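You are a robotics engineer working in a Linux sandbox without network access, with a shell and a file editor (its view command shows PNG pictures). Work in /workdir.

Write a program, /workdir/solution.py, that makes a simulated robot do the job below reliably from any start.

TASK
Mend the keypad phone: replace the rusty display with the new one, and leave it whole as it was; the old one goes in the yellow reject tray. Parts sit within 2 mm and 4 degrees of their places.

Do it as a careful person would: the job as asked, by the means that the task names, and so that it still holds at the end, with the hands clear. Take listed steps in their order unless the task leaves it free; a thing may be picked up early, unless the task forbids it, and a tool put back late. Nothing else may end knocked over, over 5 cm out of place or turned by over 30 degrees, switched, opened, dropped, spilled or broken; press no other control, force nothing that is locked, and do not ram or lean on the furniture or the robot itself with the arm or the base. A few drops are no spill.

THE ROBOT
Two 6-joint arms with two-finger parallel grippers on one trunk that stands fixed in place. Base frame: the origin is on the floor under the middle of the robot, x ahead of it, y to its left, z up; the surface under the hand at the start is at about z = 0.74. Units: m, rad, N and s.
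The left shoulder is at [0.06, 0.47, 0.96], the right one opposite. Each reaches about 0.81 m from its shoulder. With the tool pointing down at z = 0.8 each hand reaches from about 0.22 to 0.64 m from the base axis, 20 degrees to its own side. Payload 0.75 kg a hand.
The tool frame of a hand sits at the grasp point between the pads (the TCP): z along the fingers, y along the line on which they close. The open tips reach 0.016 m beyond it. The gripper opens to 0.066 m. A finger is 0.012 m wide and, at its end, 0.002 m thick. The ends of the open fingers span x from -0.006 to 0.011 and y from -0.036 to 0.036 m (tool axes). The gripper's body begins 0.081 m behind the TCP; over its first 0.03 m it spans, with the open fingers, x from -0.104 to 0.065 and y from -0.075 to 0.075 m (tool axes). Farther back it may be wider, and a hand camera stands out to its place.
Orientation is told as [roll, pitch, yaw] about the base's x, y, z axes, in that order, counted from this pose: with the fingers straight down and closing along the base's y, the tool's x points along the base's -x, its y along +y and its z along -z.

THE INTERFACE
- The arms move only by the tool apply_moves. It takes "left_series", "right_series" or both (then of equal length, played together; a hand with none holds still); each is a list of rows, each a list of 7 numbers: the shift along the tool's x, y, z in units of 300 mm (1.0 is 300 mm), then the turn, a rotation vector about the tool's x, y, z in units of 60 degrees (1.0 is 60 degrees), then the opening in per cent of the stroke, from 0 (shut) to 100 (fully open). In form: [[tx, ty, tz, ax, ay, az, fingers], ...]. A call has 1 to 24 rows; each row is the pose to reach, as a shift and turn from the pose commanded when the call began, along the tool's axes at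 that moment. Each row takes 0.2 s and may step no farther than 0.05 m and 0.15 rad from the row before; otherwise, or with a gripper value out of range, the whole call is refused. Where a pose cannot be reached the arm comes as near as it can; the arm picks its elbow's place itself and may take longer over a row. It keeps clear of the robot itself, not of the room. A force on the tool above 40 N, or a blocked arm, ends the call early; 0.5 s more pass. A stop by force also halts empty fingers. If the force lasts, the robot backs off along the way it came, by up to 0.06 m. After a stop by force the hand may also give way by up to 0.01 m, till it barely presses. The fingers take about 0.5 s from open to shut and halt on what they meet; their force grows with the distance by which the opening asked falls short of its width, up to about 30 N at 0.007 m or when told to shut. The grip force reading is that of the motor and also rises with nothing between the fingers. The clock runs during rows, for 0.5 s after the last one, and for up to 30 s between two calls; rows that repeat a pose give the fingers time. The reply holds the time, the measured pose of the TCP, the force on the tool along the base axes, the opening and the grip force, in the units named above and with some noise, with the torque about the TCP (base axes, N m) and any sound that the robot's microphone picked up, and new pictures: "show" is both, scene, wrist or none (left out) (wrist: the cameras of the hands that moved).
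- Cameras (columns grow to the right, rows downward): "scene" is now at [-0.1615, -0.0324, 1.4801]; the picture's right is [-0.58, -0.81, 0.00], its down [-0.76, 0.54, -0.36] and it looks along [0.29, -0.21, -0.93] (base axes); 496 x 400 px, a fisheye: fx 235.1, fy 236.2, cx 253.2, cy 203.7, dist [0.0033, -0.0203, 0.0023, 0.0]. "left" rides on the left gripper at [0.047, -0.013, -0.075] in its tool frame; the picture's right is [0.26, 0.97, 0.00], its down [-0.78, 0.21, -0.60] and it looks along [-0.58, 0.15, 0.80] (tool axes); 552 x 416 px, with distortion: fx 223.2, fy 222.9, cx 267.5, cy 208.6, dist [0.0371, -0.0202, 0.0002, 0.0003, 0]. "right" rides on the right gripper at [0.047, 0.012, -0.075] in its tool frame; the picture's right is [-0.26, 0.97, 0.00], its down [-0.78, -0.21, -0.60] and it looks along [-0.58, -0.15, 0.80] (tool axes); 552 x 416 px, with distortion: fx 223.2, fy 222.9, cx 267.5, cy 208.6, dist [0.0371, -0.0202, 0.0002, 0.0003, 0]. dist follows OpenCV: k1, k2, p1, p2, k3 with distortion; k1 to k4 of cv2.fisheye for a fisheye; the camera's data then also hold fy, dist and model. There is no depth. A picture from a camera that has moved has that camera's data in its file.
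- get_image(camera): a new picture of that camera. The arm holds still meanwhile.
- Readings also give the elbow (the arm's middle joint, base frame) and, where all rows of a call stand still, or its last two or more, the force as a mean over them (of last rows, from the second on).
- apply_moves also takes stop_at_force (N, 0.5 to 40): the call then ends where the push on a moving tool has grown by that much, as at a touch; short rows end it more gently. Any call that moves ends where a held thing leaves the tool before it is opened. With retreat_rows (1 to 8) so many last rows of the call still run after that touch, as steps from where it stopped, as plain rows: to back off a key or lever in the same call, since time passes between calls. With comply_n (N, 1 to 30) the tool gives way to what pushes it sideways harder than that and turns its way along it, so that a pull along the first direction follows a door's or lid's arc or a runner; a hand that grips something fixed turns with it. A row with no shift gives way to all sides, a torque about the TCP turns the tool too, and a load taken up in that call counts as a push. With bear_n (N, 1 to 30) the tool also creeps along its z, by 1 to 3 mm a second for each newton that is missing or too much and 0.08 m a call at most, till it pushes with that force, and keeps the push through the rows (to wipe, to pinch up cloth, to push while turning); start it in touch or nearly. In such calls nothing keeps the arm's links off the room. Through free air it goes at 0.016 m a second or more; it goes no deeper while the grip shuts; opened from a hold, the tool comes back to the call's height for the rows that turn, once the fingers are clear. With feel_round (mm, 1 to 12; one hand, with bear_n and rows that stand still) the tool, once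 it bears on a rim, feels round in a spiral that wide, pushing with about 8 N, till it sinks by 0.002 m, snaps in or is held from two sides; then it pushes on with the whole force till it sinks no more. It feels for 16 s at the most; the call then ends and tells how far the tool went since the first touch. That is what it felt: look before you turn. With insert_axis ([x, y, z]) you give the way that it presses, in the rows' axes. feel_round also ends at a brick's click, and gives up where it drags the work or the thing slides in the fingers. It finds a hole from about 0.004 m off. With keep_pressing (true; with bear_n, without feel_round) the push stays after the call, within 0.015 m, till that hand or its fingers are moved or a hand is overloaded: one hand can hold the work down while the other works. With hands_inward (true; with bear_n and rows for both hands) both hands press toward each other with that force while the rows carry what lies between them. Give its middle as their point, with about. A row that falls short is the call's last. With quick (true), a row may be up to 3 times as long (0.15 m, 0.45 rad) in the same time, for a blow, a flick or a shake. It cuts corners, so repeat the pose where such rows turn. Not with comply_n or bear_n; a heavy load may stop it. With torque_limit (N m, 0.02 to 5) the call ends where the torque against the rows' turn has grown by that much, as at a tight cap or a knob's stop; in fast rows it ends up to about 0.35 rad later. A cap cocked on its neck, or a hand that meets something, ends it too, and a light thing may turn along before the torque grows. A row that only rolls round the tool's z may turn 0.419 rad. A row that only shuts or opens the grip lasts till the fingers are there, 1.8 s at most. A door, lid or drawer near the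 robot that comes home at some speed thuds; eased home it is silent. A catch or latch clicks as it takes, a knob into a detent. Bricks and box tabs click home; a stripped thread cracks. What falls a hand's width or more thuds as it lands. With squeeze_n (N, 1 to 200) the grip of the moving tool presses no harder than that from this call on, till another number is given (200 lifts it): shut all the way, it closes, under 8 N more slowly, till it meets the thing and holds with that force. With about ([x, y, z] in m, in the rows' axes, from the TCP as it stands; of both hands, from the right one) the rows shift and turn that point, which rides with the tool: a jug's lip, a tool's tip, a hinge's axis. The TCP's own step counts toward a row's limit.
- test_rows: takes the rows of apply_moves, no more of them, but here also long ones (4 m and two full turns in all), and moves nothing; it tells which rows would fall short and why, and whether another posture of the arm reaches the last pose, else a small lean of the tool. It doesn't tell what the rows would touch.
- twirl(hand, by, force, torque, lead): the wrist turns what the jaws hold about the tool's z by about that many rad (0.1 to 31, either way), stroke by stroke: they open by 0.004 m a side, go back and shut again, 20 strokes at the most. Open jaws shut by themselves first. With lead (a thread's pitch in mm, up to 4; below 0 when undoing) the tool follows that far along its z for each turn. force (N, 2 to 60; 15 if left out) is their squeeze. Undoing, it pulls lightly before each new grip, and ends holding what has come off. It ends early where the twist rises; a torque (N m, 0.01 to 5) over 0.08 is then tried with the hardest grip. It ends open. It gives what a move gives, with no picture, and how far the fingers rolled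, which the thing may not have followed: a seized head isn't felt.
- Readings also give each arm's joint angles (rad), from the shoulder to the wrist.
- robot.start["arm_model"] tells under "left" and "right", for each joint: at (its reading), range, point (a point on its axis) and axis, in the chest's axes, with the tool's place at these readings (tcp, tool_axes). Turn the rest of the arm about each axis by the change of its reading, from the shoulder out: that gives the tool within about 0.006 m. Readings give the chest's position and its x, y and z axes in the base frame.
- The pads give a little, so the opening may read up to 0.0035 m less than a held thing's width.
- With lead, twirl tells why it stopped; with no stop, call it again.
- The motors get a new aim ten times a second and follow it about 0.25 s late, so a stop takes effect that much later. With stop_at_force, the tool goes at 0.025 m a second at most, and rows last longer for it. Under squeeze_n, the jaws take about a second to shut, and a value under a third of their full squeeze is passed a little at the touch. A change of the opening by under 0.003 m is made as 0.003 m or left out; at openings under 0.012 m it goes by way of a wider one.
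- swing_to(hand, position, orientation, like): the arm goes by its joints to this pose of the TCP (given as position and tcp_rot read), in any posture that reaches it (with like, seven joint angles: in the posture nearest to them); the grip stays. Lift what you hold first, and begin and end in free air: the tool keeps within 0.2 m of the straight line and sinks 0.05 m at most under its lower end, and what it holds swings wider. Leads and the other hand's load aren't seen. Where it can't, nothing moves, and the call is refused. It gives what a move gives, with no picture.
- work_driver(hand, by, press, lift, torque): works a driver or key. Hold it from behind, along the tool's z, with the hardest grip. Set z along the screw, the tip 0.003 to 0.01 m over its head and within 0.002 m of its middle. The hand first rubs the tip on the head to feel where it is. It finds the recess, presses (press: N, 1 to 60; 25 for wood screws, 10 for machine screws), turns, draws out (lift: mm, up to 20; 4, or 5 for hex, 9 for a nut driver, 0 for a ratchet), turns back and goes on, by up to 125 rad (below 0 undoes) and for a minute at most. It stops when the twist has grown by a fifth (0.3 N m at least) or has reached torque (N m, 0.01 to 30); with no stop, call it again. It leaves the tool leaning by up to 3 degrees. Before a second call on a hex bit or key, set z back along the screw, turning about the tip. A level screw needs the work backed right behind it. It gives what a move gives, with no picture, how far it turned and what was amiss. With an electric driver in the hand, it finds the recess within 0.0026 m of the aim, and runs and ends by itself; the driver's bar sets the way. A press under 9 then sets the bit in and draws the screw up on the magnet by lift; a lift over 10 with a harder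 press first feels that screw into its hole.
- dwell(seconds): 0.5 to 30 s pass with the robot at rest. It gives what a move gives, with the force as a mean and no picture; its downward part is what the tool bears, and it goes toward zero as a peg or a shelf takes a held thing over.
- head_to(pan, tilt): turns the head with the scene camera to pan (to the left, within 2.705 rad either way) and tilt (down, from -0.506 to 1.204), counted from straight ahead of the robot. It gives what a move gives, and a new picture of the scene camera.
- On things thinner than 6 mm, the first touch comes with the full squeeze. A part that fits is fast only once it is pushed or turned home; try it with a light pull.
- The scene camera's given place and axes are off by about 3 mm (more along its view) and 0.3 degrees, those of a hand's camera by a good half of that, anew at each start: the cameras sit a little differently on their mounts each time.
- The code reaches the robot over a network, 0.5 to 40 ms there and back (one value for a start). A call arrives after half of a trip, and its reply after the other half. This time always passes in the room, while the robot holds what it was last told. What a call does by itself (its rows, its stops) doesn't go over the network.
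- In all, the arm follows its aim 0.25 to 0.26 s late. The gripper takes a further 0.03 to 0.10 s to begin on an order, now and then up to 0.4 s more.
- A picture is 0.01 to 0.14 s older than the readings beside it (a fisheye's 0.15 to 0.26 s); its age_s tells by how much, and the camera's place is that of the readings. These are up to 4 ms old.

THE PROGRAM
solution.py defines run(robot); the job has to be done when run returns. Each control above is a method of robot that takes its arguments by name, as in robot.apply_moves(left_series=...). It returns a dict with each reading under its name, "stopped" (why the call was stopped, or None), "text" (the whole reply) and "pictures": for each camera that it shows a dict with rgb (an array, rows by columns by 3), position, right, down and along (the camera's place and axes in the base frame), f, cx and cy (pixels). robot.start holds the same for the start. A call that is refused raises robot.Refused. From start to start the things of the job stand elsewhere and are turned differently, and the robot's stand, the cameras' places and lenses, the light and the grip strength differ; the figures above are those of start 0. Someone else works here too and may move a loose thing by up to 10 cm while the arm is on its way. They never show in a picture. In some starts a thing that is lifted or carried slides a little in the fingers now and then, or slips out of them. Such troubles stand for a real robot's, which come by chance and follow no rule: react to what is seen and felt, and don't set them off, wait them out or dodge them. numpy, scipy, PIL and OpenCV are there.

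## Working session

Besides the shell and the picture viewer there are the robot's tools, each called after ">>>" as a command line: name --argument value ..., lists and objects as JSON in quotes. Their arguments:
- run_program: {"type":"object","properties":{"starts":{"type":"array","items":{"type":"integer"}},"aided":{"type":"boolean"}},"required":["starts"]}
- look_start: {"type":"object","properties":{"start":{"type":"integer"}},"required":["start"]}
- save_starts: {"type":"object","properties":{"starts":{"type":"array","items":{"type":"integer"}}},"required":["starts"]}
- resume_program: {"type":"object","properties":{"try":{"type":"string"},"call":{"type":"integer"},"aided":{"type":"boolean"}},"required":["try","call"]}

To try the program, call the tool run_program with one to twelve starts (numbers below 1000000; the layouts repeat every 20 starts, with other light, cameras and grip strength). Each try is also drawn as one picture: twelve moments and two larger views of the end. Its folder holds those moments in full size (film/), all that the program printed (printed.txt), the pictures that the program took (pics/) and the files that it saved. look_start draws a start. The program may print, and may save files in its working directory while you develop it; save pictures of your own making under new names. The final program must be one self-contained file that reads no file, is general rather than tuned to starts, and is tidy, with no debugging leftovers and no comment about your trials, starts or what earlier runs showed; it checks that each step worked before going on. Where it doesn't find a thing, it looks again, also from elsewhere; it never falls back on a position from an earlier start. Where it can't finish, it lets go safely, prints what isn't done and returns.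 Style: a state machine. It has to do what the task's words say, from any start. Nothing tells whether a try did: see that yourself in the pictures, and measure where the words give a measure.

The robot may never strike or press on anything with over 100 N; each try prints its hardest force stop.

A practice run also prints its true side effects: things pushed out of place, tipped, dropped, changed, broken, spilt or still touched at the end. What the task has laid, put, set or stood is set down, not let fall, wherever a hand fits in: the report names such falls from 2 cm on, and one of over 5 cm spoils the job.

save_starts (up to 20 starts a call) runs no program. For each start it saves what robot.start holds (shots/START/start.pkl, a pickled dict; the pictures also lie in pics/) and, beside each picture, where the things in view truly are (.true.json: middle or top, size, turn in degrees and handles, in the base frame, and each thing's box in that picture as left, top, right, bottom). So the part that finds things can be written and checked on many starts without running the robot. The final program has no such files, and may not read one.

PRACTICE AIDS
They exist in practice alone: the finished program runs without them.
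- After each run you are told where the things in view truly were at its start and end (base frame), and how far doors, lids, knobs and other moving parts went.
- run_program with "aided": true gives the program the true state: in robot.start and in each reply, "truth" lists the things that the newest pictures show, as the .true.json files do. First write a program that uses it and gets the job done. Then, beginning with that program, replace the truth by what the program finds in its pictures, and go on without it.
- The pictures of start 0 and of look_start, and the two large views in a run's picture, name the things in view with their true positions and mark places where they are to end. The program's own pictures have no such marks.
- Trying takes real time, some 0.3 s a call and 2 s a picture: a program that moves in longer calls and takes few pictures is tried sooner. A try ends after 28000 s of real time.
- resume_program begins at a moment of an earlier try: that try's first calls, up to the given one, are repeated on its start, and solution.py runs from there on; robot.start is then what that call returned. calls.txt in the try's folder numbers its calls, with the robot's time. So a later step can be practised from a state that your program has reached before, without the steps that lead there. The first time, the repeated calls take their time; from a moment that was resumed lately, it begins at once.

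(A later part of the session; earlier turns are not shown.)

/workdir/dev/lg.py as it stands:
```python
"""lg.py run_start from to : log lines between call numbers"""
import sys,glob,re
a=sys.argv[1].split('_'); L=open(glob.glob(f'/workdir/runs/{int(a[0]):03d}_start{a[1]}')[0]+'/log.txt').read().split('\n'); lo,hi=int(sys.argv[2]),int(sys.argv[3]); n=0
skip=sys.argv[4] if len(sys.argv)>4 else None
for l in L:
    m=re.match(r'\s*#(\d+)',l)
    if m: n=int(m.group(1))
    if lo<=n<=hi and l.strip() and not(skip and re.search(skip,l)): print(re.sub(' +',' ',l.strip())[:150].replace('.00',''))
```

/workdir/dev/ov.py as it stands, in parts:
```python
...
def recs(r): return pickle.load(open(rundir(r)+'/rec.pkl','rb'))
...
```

View /workdir/pics/v.png

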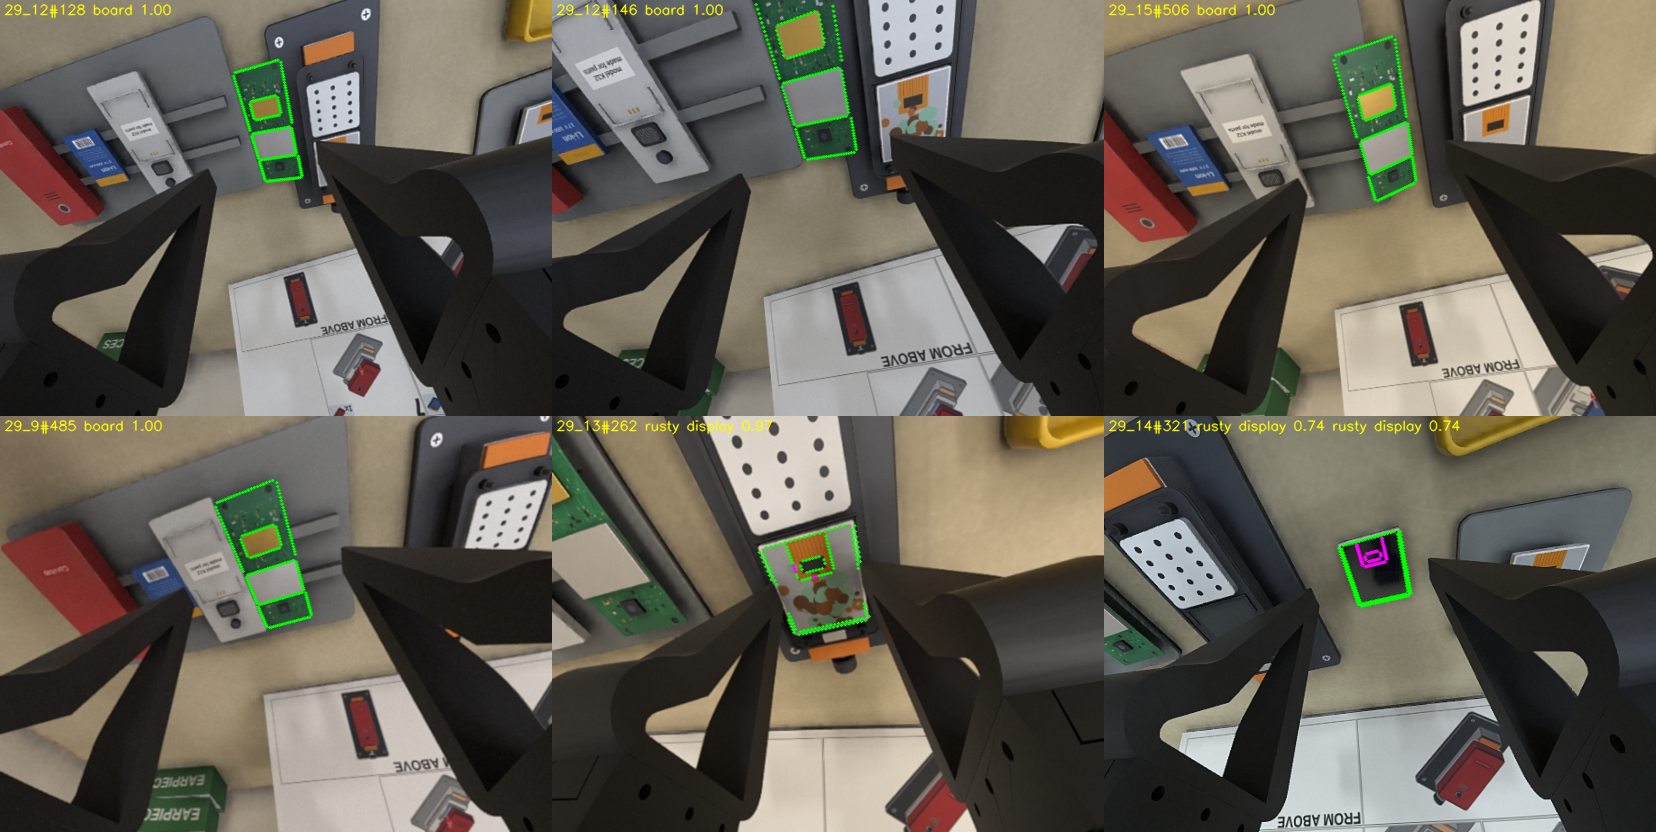

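```bash
cd /workdir && python3 dev/lg.py 29_9 168 275 '== (look|salv|rec)|jig ok|rails ok|open 4|open 6|release|^move.*f \[ ?-?[0-3]\.[0-9]? +-?[0-3]\.[0-9]? +-?[0-3]\.|^steer.*f \[ ?-?[0-3]\.[0-9]? +-?[0-3]\.[0-9]? +-?[0-3]\.' | cut -c1-125 | awk '/board ok/{k=$NF$(NF-1)$(NF-3); if(k==last) next; last=k} {print}' | head -70
```

```text
move [1.01 0.07 -0.19 | -2 2 -0] f [ 0.9 -0.5 -2.2]
move [0.07 0.56 -0.16 | 1 -2 2] f [ 2.9 1.9 -1.3]
#172 board ok 1/214/1.0 n6 [353.25 -268.67 743.28 | 213 -8 -32] T[ 356 -265] z740 y0 t12
move [-0.27 0.13 -0.30 | -3 3 -2] f [ 2.3 1.6 -2.6]
grasps 9 5.9 b1.0 [-46 -1.09 -3.86 | -200 0 0] 6.8 b1.0 [-46 -1.09 -3.86 | 0 314 3126]
move [-1.95 -1.36 -0.33 | -1 4 3] f [0.8 1.1 1.5]
move [0.10 -0.09 -0.15 | 1 -1 4] f [-1.4 0. 0.9]
move [0.67 0.19 0.15 | 1 0 -3] f [-1.6 0. 1.2]
steer [0.63 0.27 0.85 | 2 -1 -3] f [-3. -1.9 4.7]
open 0 -> 40.0 [308.30 -267.84 742.27 | 17 -2 -35] f [-0.7 0.4 -0.6]
-- lift
## STOP stopped in row 5 (right hand): the held thing left the tool; the commanded pose is now the measured one
PRINT board to rails: the right arm stopped: stopped in row 5 (right hand): the held thing left the tool; the commanded pose 
move [2.30 1.50 -0.75 | 4 -4 -13] f [ 0.2 0. -3.2]
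move [1.56 -0.04 -0.40 | -1 -3 1] f [ 0.6 0.7 -2. ]
#192 board ok 1/214/1.0 n7 [355.01 -272.68 743.05 | 200 -9 -20] T[ 357 -268] z740 y1 t11
grasps 9 5.9 b1.0 [-46 -1.09 -3.86 | -200 0 0] 6.8 b1.0 [-46 -1.09 -3.86 | 0 314 3126]
move [-0.44 -0.67 -0.70 | 3 -1 4] f [ 0.4 -0.4 1.1]
move [-0.80 -0.36 -0.16 | 1 -1 1] f [-1.2 -1.9 1.1]
move [0.04 -0.40 0.22 | 0 -0 2] f [-1. -0.1 1.2]
steer [0.24 -0.14 0.98 | 2 -2 4] f [-3.3 -2. 6.7]
PRINT board to rails: the fingers do not get round it
move [1.45 0.57 0.73 | 2 -5 -2] f [ 1.3 0.9 -2.6]
move [2.18 0.16 0.42 | -3 1 -2] f [-0.1 0.2 -2.5]
grasps 9 5.9 b1.0 [-46 -1.09 -3.86 | -200 0 0] 6.8 b1.0 [-46 -1.09 -3.86 | 0 314 3126]
move [-0.48 0.36 -0.25 | -1 -3 3] f [-0.9 0.1 1.1]
move [-0.60 0.44 0.39 | 0 1 -1] f [0.3 0.6 1.2]
move [0.16 -0.43 -0.10 | -3 3 4] f [-0.3 1.8 1.6]
steer [0.45 -0.62 0.91 | -4 1 4] f [-1. -1.8 9.5]
PRINT board to rails: the fingers do not get round it
move [0.25 0.38 -0.44 | -1 -3 -3] f [ 0.7 -0.1 -2.3]
move [-0.58 0.22 1.14 | 0 -3 3] f [ 0.2 0.8 -2.9]
grasps 9 5.9 b1.0 [-46 -1.09 -3.86 | -200 0 0] 6.8 b1.0 [-46 -1.09 -3.86 | 0 314 3126]
#225 == nudge board > rails
pushes 78 5.5 [65.97 -0.78 -3.92 | -197 10 19] [-57. 1. -0.] 6.0 [65.97 -0.78 -3.92 | -197 10 19] [-72. 1. -0.]
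open 0 -> 0.0 [329.32 -270.79 823.48 | 1 -4 -20] f [ 2. 0.8 -0.7]
move [1.38 0.46 0.36 | -4 4 -8] f [-1.8 -0.6 0.4]
move [-1.22 -0.16 -0.79 | 0 -0 2] f [-1. -0.4 1.4]
-- touch_down
move [-0.65 0.56 0.09 | 3 3 -4] f [0.3 0.6 0.7]
steer [0.04 -1.13 0.80 | 3 3 -0] f [ 1.2 -0.2 0.1]
steer [-0.59 -0.39 -0.07 | 3 3 1] f [-0.2 -0.3 1.9]
steer [-0.99 0.11 -0.04 | 1 3 1] f [ 0.6 -1.1 2.7]
steer [0.07 -0.21 -0.62 | -1 7 0] f [-2.3 0.2 0.8]
steer [0.15 -0.20 -0.31 | -1 8 0] f [-2. -0.2 0.3]
steer [-0 -0.21 0.39 | -0 10 -1] f [-2.2 -0.1 1.1]
move [-0.98 0.03 -0.38 | 1 6 0] f [ 2.6 1. -1.7]
move [-0.42 -0.18 0.48 | -4 -2 0] f [ 2.3 1.6 -1.6]
move [-0.74 -0.10 -0.63 | 4 -1 -5] f [ 2.3 1.3 -2.1]
move [-0.08 0.06 -0.39 | -2 -1 4] f [ 2.3 0.4 -2.4]
move [0.61 0.57 -0.48 | -1 -1 -5] f [ 1.8 1.3 -2. ]
move [0.83 0.63 0.13 | -1 -2 -5] f [ 2.9 2. -1.6]
move [0.20 0.42 0.23 | 2 -3 -4] f [ 2.3 1.6 -2.2]
move [0.07 -0.49 -0.01 | -4 2 -3] f [ 0.1 0. -1.7]
move [0.72 -0.84 0.30 | -3 -2 -2] f [-0.5 0.6 -1.8]
move [-0.19 0.75 0.13 | 7 -5 5] f [ 1.8 2. -1.1]
#248 board ok 1/214/1.0 n7 [303.73 -273.45 742.69 | 188 -11 -25] T[ 306 -269] z740 y0 t10
grasps 32 2.1 b2.9 [10 -0.33 -1.80 | -100 0 0] 2.1 b3.0 [10 -1.09 -3.86 | -200 0 0]
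move [-0.62 -0.34 0.61 | -2 2 -4] f [0.2 0.3 1.7]
move [0.55 0.22 0.73 | 5 -5 2] f [-1. -0.6 1.4]
move [-0.82 0.39 -0.79 | -3 3 -1] f [-0.5 -1.4 1.4]
steer [-0.32 0.03 0.55 | -1 1 1] f [-2.4 -0.5 6.5]
open 0 -> 40.5 [313.68 -272.20 743.48 | 83 -4 -28] f [-1. -0.2 1.4]
#260 board ok 0.84/167/0.6 n1 [303.99 -271.97 744.59 | 183 -7 -23] T[ 307 -269] z740 y1 t10
-- lift
move [-0.38 -0.10 -0.53 | 2 3 -0] f [ 1.2 0.1 -2.8]
move [-0.44 0.67 0.55 | 0 2 2] f [-0.4 0.7 -3.4]
#262 == put_aside board > rails
aside rails [405.75 -325.46 757.58 | 2 10 -25]
#262 == lay board > rails
```

```bash
cd /workdir && python3 dev/lg.py 29_14 160 200 '== (look|salv|rec)|jig ok|rails ok|open 6|release' | cut -c1-125 | head -60
```

```text
move [-0.04 -0.24 0.05 | -1 1 -2] f [-0.4 -0.5 -1.9]
move [0.46 0.02 -0.47 | 1 -6 3] f [ 2.6 2.3 -1.4]
#165 board ok 1/214/1.0 n6 [312.62 -156.63 744.40 | 216 -1 25] T[ 314 -165] z740 y0 t12
grasps 10 5.9 b1.0 [-46 -1.09 -3.86 | -200 0 0] 6.8 b1.0 [-46 -1.09 -3.86 | 0 314 3126]
open 47.75880426171734 -> 47.9 [302.84 -156.66 821.70 | 1 -6 24] f [ 0.1 -0.4 -0.4]
move [-1.09 -0.43 -1.30 | -1 2 -3] f [0.2 0.1 0.8]
#169 board ok 1/214/1.0 n1 [311.11 -154.71 743.46 | 220 3 25] T[ 314 -165] z740 y0 t12
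move [0.35 -1.39 -0.49 | -6 -2 0] f [-1.8 -2.1 1.9]
#171 board ok 1/214/0.9 n1 [311.48 -154.77 744.04 | 220 3 25] T[ 314 -165] z740 y0 t12
move [-0.11 0.05 -0.04 | -1 -0 -1] f [-1.5 -1.4 1.6]
#173 board ok 1/214/0.9 n1 [311.41 -154.93 743.85 | 220 3 26] T[ 314 -165] z740 y0 t12
steer [0.19 0.49 -0.31 | -1 0 -4] f [-0.7 -1.3 1.8]
#175 board ok 1/214/0.9 n1 [311.45 -154.79 743.68 | 220 3 26] T[ 314 -165] z740 y0 t12
## STOP stopped in row 2 (right hand): the force on the tool passed its limit at 40 N (the readings are from after the stop);
PRINT board to rails: the right arm stopped: stopped in row 2 (right hand): the force on the tool passed its limit at 40 N (t
open 47.75880426171734 -> 47.6 [266.73 -152.80 742.20 | 29 -4 28] f [ 1. 1.2 -2.3]
move [1.10 0.42 3.82 | 1 -4 1] f [-0.2 -0.2 -2.4]
move [-1.11 -0.62 0.94 | 1 2 3] f [-0.4 0.5 -1.5]
#181 board ok 1/214/1.0 n7 [313.23 -155.99 745.08 | 221 -1 34] T[ 315 -165] z740 y1 t12
grasps 10 5.9 b1.0 [-46 -1.09 -3.86 | -200 0 0] 6.8 b1.0 [-46 -1.09 -3.86 | 0 314 3126]
open 47.75880426171735 -> 47.6 [286.14 -156.31 822.17 | -1 -2 30] f [ 1.6 1.5 -1.2]
move [-0.12 0.49 0.09 | 5 0 -1] f [0.1 0. 1.5]
#186 board ok 1/140/0.9 n1 [313.05 -155.43 743.59 | 221 4 34] T[ 315 -165] z740 y1 t12
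move [-0.76 -0.01 -0.04 | 2 1 1] f [-2. -1.3 1.3]
#188 board ok 1/138/0.9 n1 [313.16 -155.14 743.72 | 219 5 34] T[ 315 -165] z740 y1 t12
move [1.29 0.32 0.17 | -1 -4 -0] f [ 0. -1.7 1.7]
#190 board ok 1/133/0.9 n1 [313.04 -155.03 743.30 | 219 4 34] T[ 315 -165] z740 y1 t12
steer [0.12 0.49 0.50 | 9 -10 2] f [1.6 0. 6.2]
#192 board ok 0.98/129/0.9 n1 [312.82 -155.15 743.39 | 218 5 34] T[ 315 -165] z740 y1 t12
open 0 -> 40.1 [267.24 -159.28 739.89 | 10 31 -3107] f [-0.7 -2. 0.1]
#194 board ok 0.98/121/0.9 n5 [313.28 -157.33 743.71 | 196 11 55] T[ 315 -167] z741 y2 t10
-- lift
move [-1.83 -0.97 -1.56 | -6 5 -1] f [ 0.7 0.5 -4.4]
move [0.23 2.66 0.69 | 5 -3 9] f [ 1.3 0.9 -3. ]
#196 == put_aside board > rails
aside rails [360.55 -205.84 757 | 1 -2 26]
#196 == lay board > rails
## STOP stopped in row 5 (right hand): the held thing left the tool; the commanded pose is now the measured one
PRINT board to rails: the right arm stopped: stopped in row 5 (right hand): the held thing left the tool; the commanded pose 
open 47.75880426171735 -> 47.3 [268.99 -171.33 789.52 | 28 -267 -3085] f [-1.2 -0.8 -1.4]
move [0.87 2.25 5.53 | 14 -6 3] f [-0.2 -0.1 -1.2]
move [0.05 -0.28 1.25 | -2 -4 2] f [-0.1 0.3 -1.4]
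```

```bash
cd /workdir && python3 dev/lg.py 29_14 288 352 '== (rec)|jig ok|rails ok|open |release|^move|^steer|tray ok|--' | cut -c1-125 | awk '/display.* ok.* n1 /{k=$NF$(NF-1)$(NF-3); if(k==last) next; last=k} {print}'; python3 dev/lg.py 29_9 262 280 '^move.*f \[ ?-?[0-3]\.[0-9]? +-?[0-3]\.[0-9]? +-?[0-3]\.|^steer.*f \[ ?-?[0-3]\.[0-9]? +-?[0-3]\.[0-9]? +-?[0-3]\.' | cut -c1-125;  grep -A7 'look battery > jig' runs/029_start16/log.txt | head -9 | cut -c1-130
```

```text
#290 rusty display^ ok 0.86/76/0.7 n1 [376.94 -55.81 743.06 | -226 9 134] T[381 -60] z740 y187 t166
move [1.12 0.77 -0.12 | 1 1 -3] f [-0.1 0.8 1.2]
move [-0.36 0.47 -1.15 | -1 1 -0] f [-0.1 1.4 0.8]
steer [-0.54 0.63 0.62 | -3 1 -0] f [-2. -2. 3.4]
steer [-0.59 0.70 0.43 | -5 3 -1] f [-4.6 -5.1 2.9]
steer [-0.26 0.86 0.33 | -5 4 -2] f [-5.2 -4.9 2.7]
steer [-0.16 0.85 0.22 | -4 4 2] f [2. 4. 1.8]
steer [-0.27 0.73 0.18 | -4 4 5] f [2.5 5. 1.1]
#306 rusty display^ ok 0.97/59/0.8 n6 [378.15 -56.73 744.25 | -247 -13 136] T[383 -61] z741 y186 t165
move [-0.73 0.09 -1.59 | 2 1 -0] f [ 3.2 4.7 -2. ]
move [0.05 0.27 -0.64 | 2 -2 4] f [ 0.7 1.9 -2.4]
#308 == put_aside rusty display > reject tray
aside None [394 -12 740 | 0 0 0]
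#308 == lay rusty display > reject tray
move [1.34 0.89 0.60 | 2 3 -4] f [ 3.5 4.4 -2. ]
move [-0.75 -0.31 -0.03 | -1 -1 4] f [-3.4 -4.3 0. ]
move [-1.27 -1.76 -3.10 | -8 9 -1] f [-2. -2.5 1. ]
steer [1.05 1.16 1.08 | -5 7 1] f [-3.1 -4.1 1.5]
steer [0.70 0.95 0.59 | -9 9 1] f [-3. -4. 0.7]
steer [1.35 1.68 0.86 | -6 9 1] f [-3.3 -3.6 0.8]
steer [0.24 0.18 0.18 | -12 12 1] f [ 2.4 3. -0.8]
steer [-0.25 -0.49 -0.22 | -12 12 1] f [ 2.3 2.3 -1.3]
steer [0.01 -0.01 0.65 | -9 9 -2] f [2.3 3.2 4.3]
move [0.77 0.77 1.76 | 2 -1 3] f [ 2. 2.5 -0.9]
#319 == look rusty display > reject tray
move [-1.25 0.39 0.41 | 1 -1 2] f [ 3.2 4.8 -1.3]
#321 rusty display ok 0.74/187/0.7 n5 [395.29 -10.95 737.21 | 7 9 -2] T[400 -17] z740 y178 t180
#321 rusty display ok 0.74/187/0.7 n5 [395.29 -10.95 737.21 | 7 9 -2] T[400 -17] z740 y178 t180
#321 == pick rusty display > reject tray
move [0.23 -0.74 -0.14 | -2 -1 3] f [ 0.6 1.3 -1.7]
move [-1.04 -1.37 1.40 | -0 0 2] f [-4.1 4.8 -1.2]
move [0.96 0.84 0.73 | -0 -0 -0] f [ 0.8 -0.4 1.5]
#326 rusty display NO 0.74/187/0.7 n4 [401.73 -8.58 736.94 | 21 50 -39] T[400 -17] z740 y178 t180
#326 rusty display NO 0.74/187/0.7 n4 [401.73 -8.58 736.94 | 21 50 -39] T[400 -17] z740 y178 t180
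PRINT rusty display to reject tray: the other hand's camera does not show it
move [0.40 0.07 -1.20 | -2 0 0] f [ 0.7 -1.2 -2.1]
#329 == look rusty display > reject tray
move [0.49 0.64 0.62 | -0 -2 -0] f [-0.3 0.9 1.9]
#331 rusty display NO 0.74/187/0.7 n4 [402.19 -8.89 737.37 | 20 51 -40] T[400 -17] z740 y178 t180
#331 rusty display NO 0.74/187/0.7 n4 [402.19 -8.89 737.37 | 20 51 -40] T[400 -17] z740 y178 t180
move [-1.47 0.90 0.10 | -1 2 0] f [ 1. -0.3 -2.6]
move [-0.52 0.73 -0.14 | -3 -4 -0] f [-3.3 -4. -0.3]
move [-0.62 -0.50 0.60 | -0 -5 5] f [-0.1 0.8 0.4]
#336 rusty display ok 0.75/187/0.7 n9 [395.24 -11.42 737.21 | -18 -29 3137] T[400 -17] z740 y178 t180
#336 rusty display ok 0.75/187/0.7 n9 [395.24 -11.42 737.21 | -18 -29 3137] T[400 -17] z740 y178 t180
move [0.77 -0.15 -0.02 | -2 -0 -2] f [-0.7 -0.5 0.1]
#339 rusty display^ ok 0.78/76/0.6 n2 [394.88 -12.94 737.12 | 13 18 3141] T[400 -17] z740 y178 t180
#339 rusty display^ ok 0.78/76/0.6 n2 [394.88 -12.94 737.12 | 13 18 3141] T[400 -17] z740 y178 t180
move [0.61 -0.04 -0.22 | 1 -4 6] f [ 3.7 4.8 -1. ]
#342 rusty display ok 0.76/187/0.7 n5 [395.24 -11.22 737.37 | -16 -32 3136] T[400 -17] z740 y178 t180
#342 rusty display ok 0.76/187/0.7 n5 [395.24 -11.22 737.37 | -16 -32 3136] T[400 -17] z740 y178 t180
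#342 == pick rusty display > reject tray
move [-0.40 -1.22 0.68 | -3 2 1] f [ 0.7 0.6 -2.1]
move [0.32 0.75 0.38 | 0 3 -1] f [-3.6 4.7 -0.8]
move [0.33 1.11 0.49 | -2 -4 -2] f [-0.2 -0.7 1.7]
#348 rusty display^ ok 1/76/0.9 n4 [399.21 -9.40 736.83 | 13 47 -39] T[400 -17] z740 y178 t180
#348 rusty display^ ok 1/76/0.9 n6 [399.21 -9.40 736.83 | 13 47 -39] T[400 -17] z740 y178 t180
move [-0.45 0.16 -1.70 | 2 -2 1] f [ 3.6 -5.2 -1.6]
#351 rusty display NO 0.74/187/0.7 n4 [401.85 -9.19 737.10 | 18 44 -43] T[400 -17] z740 y178 t180
#351 rusty display NO 0.74/187/0.7 n4 [401.85 -9.19 737.10 | 18 44 -43] T[400 -17] z740 y178 t180
PRINT rusty display to reject tray: the other hand's camera does not show it
move [-0.30 0.09 -1.20 | -0 -0 2] f [ 1.2 -0.8 -1.7]
#262 == put_aside board > rails
aside rails [405.75 -325.46 757.58 | 2 10 -25]
#262 == lay board > rails
move [-1.32 -1.34 0.63 | 3 -3 1] f [ 0.2 -0.2 -2.4]
move [-0.62 0.08 -1.69 | -6 3 -0] f [-0.3 -1.5 0.7]
#265 board ok 0.96/167/0.9 n1 [405 -325.58 792.38 | -6 3 -21] T[ 407 -324] z792 y1 t1
-- touch_down
move [-0.18 -0.35 0.71 | -0 -1 3] f [0.1 0.9 1.2]
steer [-0.77 -0.64 -0.17 | 0 3 1] f [-0.6 -1.1 1. ]
steer [-0.46 -0.27 -0.45 | 0 1 1] f [0.1 0.4 0.8]
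steer [-0.37 -0.25 0.36 | 0 1 1] f [0.8 0.1 1.8]
steer [-0.48 -0.42 0.28 | 1 1 1] f [1.6 0.1 1.2]
steer [-0.42 -0.37 0.68 | 3 1 1] f [-1. -0.2 4.6]
-- release
open 48.08967519161757 -> 48.3 [415.45 -327.61 758.49 | -98 2 -32] f [-0.4 -0.8 2.9]
move [-0.27 -1.29 -0.28 | -3 1 -6] f [ 1.2 -0.8 -1.8]
#273 == look board > rails
move [-0.34 0.14 0.05 | -3 1 0] f [ 2.2 0.4 -1.6]
#275 board ok 1/214/1.0 n8 [404.83 -329.07 753.63 | -4 -1 -28] T[ 408 -325] z755 y0 t0
#275 == look rusty display > reject tray
move [-1.28 0.15 -0.22 | 3 -4 -5] f [ 0.5 0. -0.8]
move [-0.54 0.76 0.39 | 0 1 -2] f [-2.2 -2.8 -0.2]
#280 reject tray ok 0.97/74/0.7 n2 [355.80 -23.29 741.19 | -1 46 10] T[355 -20] z740 y3 t0
move [0.28 -1.92 0.01 | -4 3 0] f [ 4.6 2.3 -1.5]
#549 == look battery > jig
  move [-1.10 -2.29 0.99 | 2 2 -2] f [ 2.7  0.8 -0.7]
  move [-0.82 -1.42 -0.89 | 0 -1 2] f [-0.1 -0.4  1. ]
    #552 battery ok 0.97/118/0.9 n5 [353.08 -330.17 753.49 | 14 2 -38] T[ 354 -331] z755 y0 t0
#552 == salvage battery > jig
    #553 rails ok 1.00/67/0.8 n2 [354.85 -309.27 740.94 | 2 5 -42]
#553 == pick battery > jig
  plan right 0.00  [366.00 -109.27 777.81 | -1 6 -44]
--
```

```bash
cd /workdir && python3 dev/lg.py 29_13 262 285 '^move|^steer|open|--' | cut -c1-110 | head -12; python3 dev/ov.py x 29_13:272 29_13:276 29_14:324 -p
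```

```text
#262 rusty display ok 0.97/149/0.9 n1 [454.94 -56.88 768.61 | 7 1 0] T[456 -60] z769 y0 t1
move [0.45 0.43 -0.39 | 1 -0 -1] f [ 1.4 1.3 -2.4]
move [0.13 -0.91 0.32 | -4 1 -1] f [ 1.3 1.4 -2.7]
#264 == lay rusty display > reject tray
move [0.02 -0.51 -1.57 | -0 1 -4] f [ 1.6 0.8 -2. ]
move [-0.37 -0.52 0.86 | -3 1 3] f [ 2.4 4.7 -0.2]
DROP rusty display 12
PRINT rusty display to reject tray: let fall
#267 == recover rusty display > reject tray
move [0.14 -0.61 -0.35 | -3 2 -1] f [ 0.4 0.1 -1.5]
#270 == look rusty display > reject tray
move [0.62 -0.66 0.42 | -0 -0 -2] f [ 1.1 3.3 -1.8]
```

View /workdir/pics/v.png

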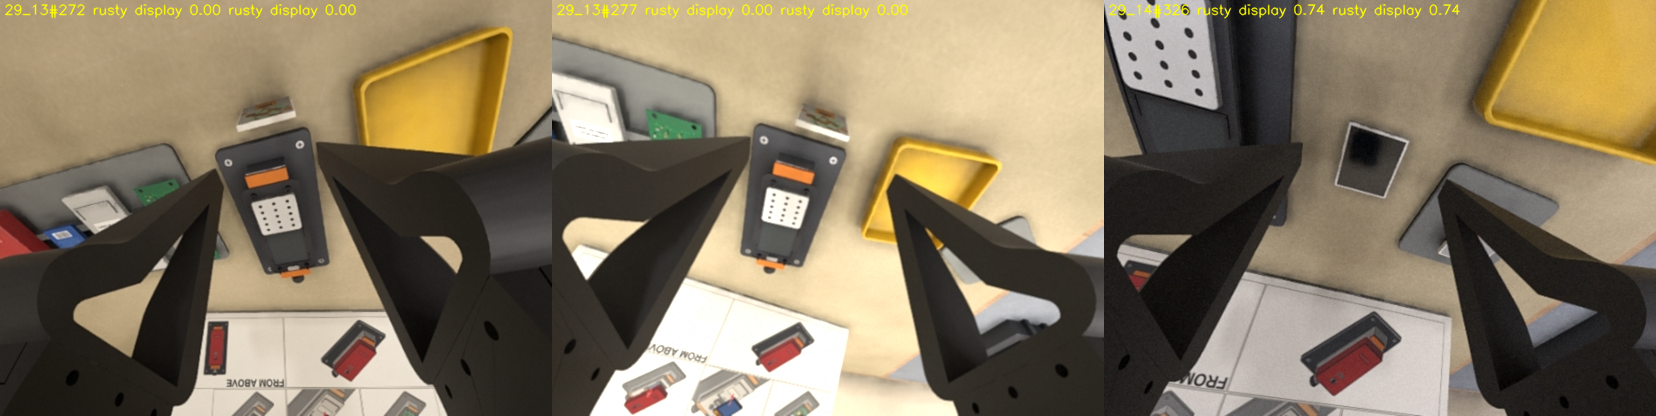

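```bash
cd /workdir && cat > dev/tr.py <<'E'
"""tr.py run name... : changes of true places over a run"""
import sys,ov,numpy as np
last={}
for e in ov.recs(sys.argv[1]):
    for t in e['truth'] or []:
        if any(n in t['name'] for n in sys.argv[2:]):
            k=t['name']+('' if t['name']!='parts board' else str(t['centre'][1]<-.15)); c=np.array(t['centre'])*1000
            if k not in last or np.abs(c-last[k]).max()>2.5: print(f"#{e['n']} {e['state']} {t['name'][-9:]} {c.round().astype(int)}",end='; '); last[k]=c
print()
E
cd dev; python3 tr.py 29_9 'phone board' 'parts board' chassis | cut -c1-1500; cd ..; python3 dev/lg.py 29_9 455 486 'steer|open' | cut -c1-120 | head -30
```

```text
#7 survey rts board [ 405 -410  747]; #7 survey rts board [493  17 747]; #40 look r chassis [ 435 -210  777]; #90 lay r chassis [ 407 -376  799]; #101 look one board [ 435 -210  775]; #101 look r chassis [ 407 -376  760]; #125 look one board [ 422 -260  747]; #172 look one board [ 356 -265  746]; #192 look one board [ 357 -268  746]; #192 look r chassis [ 407 -379  760]; #192 look rts board [ 406 -413  747]; #248 look one board [ 306 -269  746]; #265 lay one board [ 407 -324  794]; #265 lay r chassis [ 408 -382  760]; #265 lay rts board [ 407 -417  747]; #275 look one board [ 408 -325  757]; #485 look one board [ 409 -356  757]; #485 look r chassis [ 409 -400  760]; 
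#455 new display ok 1/152/0.9 n1 [454.72 -210.89 770.06 | -7 4 -34] T[ 456 -210] z769 y0 t1
#455 jig ok 0.99/175/0.9 n1 [433.42 -210.37 740.74 | -3 -1 -34] T[ 435 -210] z766 y0 t0
miss [0.33 0.13 0.30 | -5 5 -0]
push [-4] [454.89 -211.18 771.94 | -9 7 -41] f [ 2. 1.8 11.3]
#457 new display ok 1/152/0.9 n1 [454.70 -211.09 770.02 | -6 1 -34] T[ 456 -210] z769 y0 t0
#457 jig ok 0.99/175/0.9 n1 [433.41 -210.53 740.78 | -3 -1 -34] T[ 435 -210] z766 y0 t0
miss [0.32 0.09 0.22 | -3 2 -0]
-- release
move [-0.29 -0.59 0.16 | 0 1 -1] f [ 0.3 1.3 -1.8]
#459 == look new display > jig
move [-0.62 0.87 -0.53 | -1 3 -4] f [ 2.9 2.5 -1.1]
#461 new display ok 1/187/0.9 n5 [454.93 -212.46 768.87 | -8 6 -37] T[ 456 -210] z769 y0 t0
#462 jig ok 1/288/1.0 n1 [433.68 -211.79 740.20 | -3 2 -36] T[ 435 -210] z766 y0 t0
seen new display look [0.22 -0.01 -0.30 | -5 4 -1] [ 0.24 -0.11] True
#462 == look board > jig
move [1.42 -0.63 0.35 | -1 2 4] f [ 2.8 1. -1. ]
#464 board ok 1/214/1.0 n8 [405.21 -328.88 753.60 | -9 -4 -28] T[ 408 -325] z755 y0 t0
#464 == salvage board > jig
#465 jig ok 0.96/150/0.9 n1 [436.56 -214.45 737.87 | -8 3 -35] T[ 435 -210] z766 y0 t0
#465 rails ok 0.97/98/0.8 n1 [401.53 -420.33 740.74 | -2 5 -21]
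grasps 0
#465 == nudge board > jig
pushes 26 24.1 [-0.02 33.05 -5.80 | 9 4 28] [ -1. -42. 0.] 24.6 [-0.02 33.05 -5.80 | 12 -246 27] [ -1. -42. 0.]
move [0.34 0.09 0.36 | -1 2 -4] f [-1.6 -1. 0.3]
move [-0.67 -0.16 0.86 | -0 2 -3] f [0.4 0. 2. ]
#469 board ok 1/135/0.9 n1 [404.14 -327.27 754.86 | -11 -6 -28] T[ 408 -325] z755 y0 t0
-- touch_down
move [0.23 0.31 0.08 | -1 4 0] f [ 0. -0.5 0.4]
move [-0.51 -0.12 0.21 | 1 -1 4] f [ 2.4 1.4 -2.6]
move [0.78 2.12 0.42 | 1 -3 5] f [ 2.1 1.3 -0.3]
```

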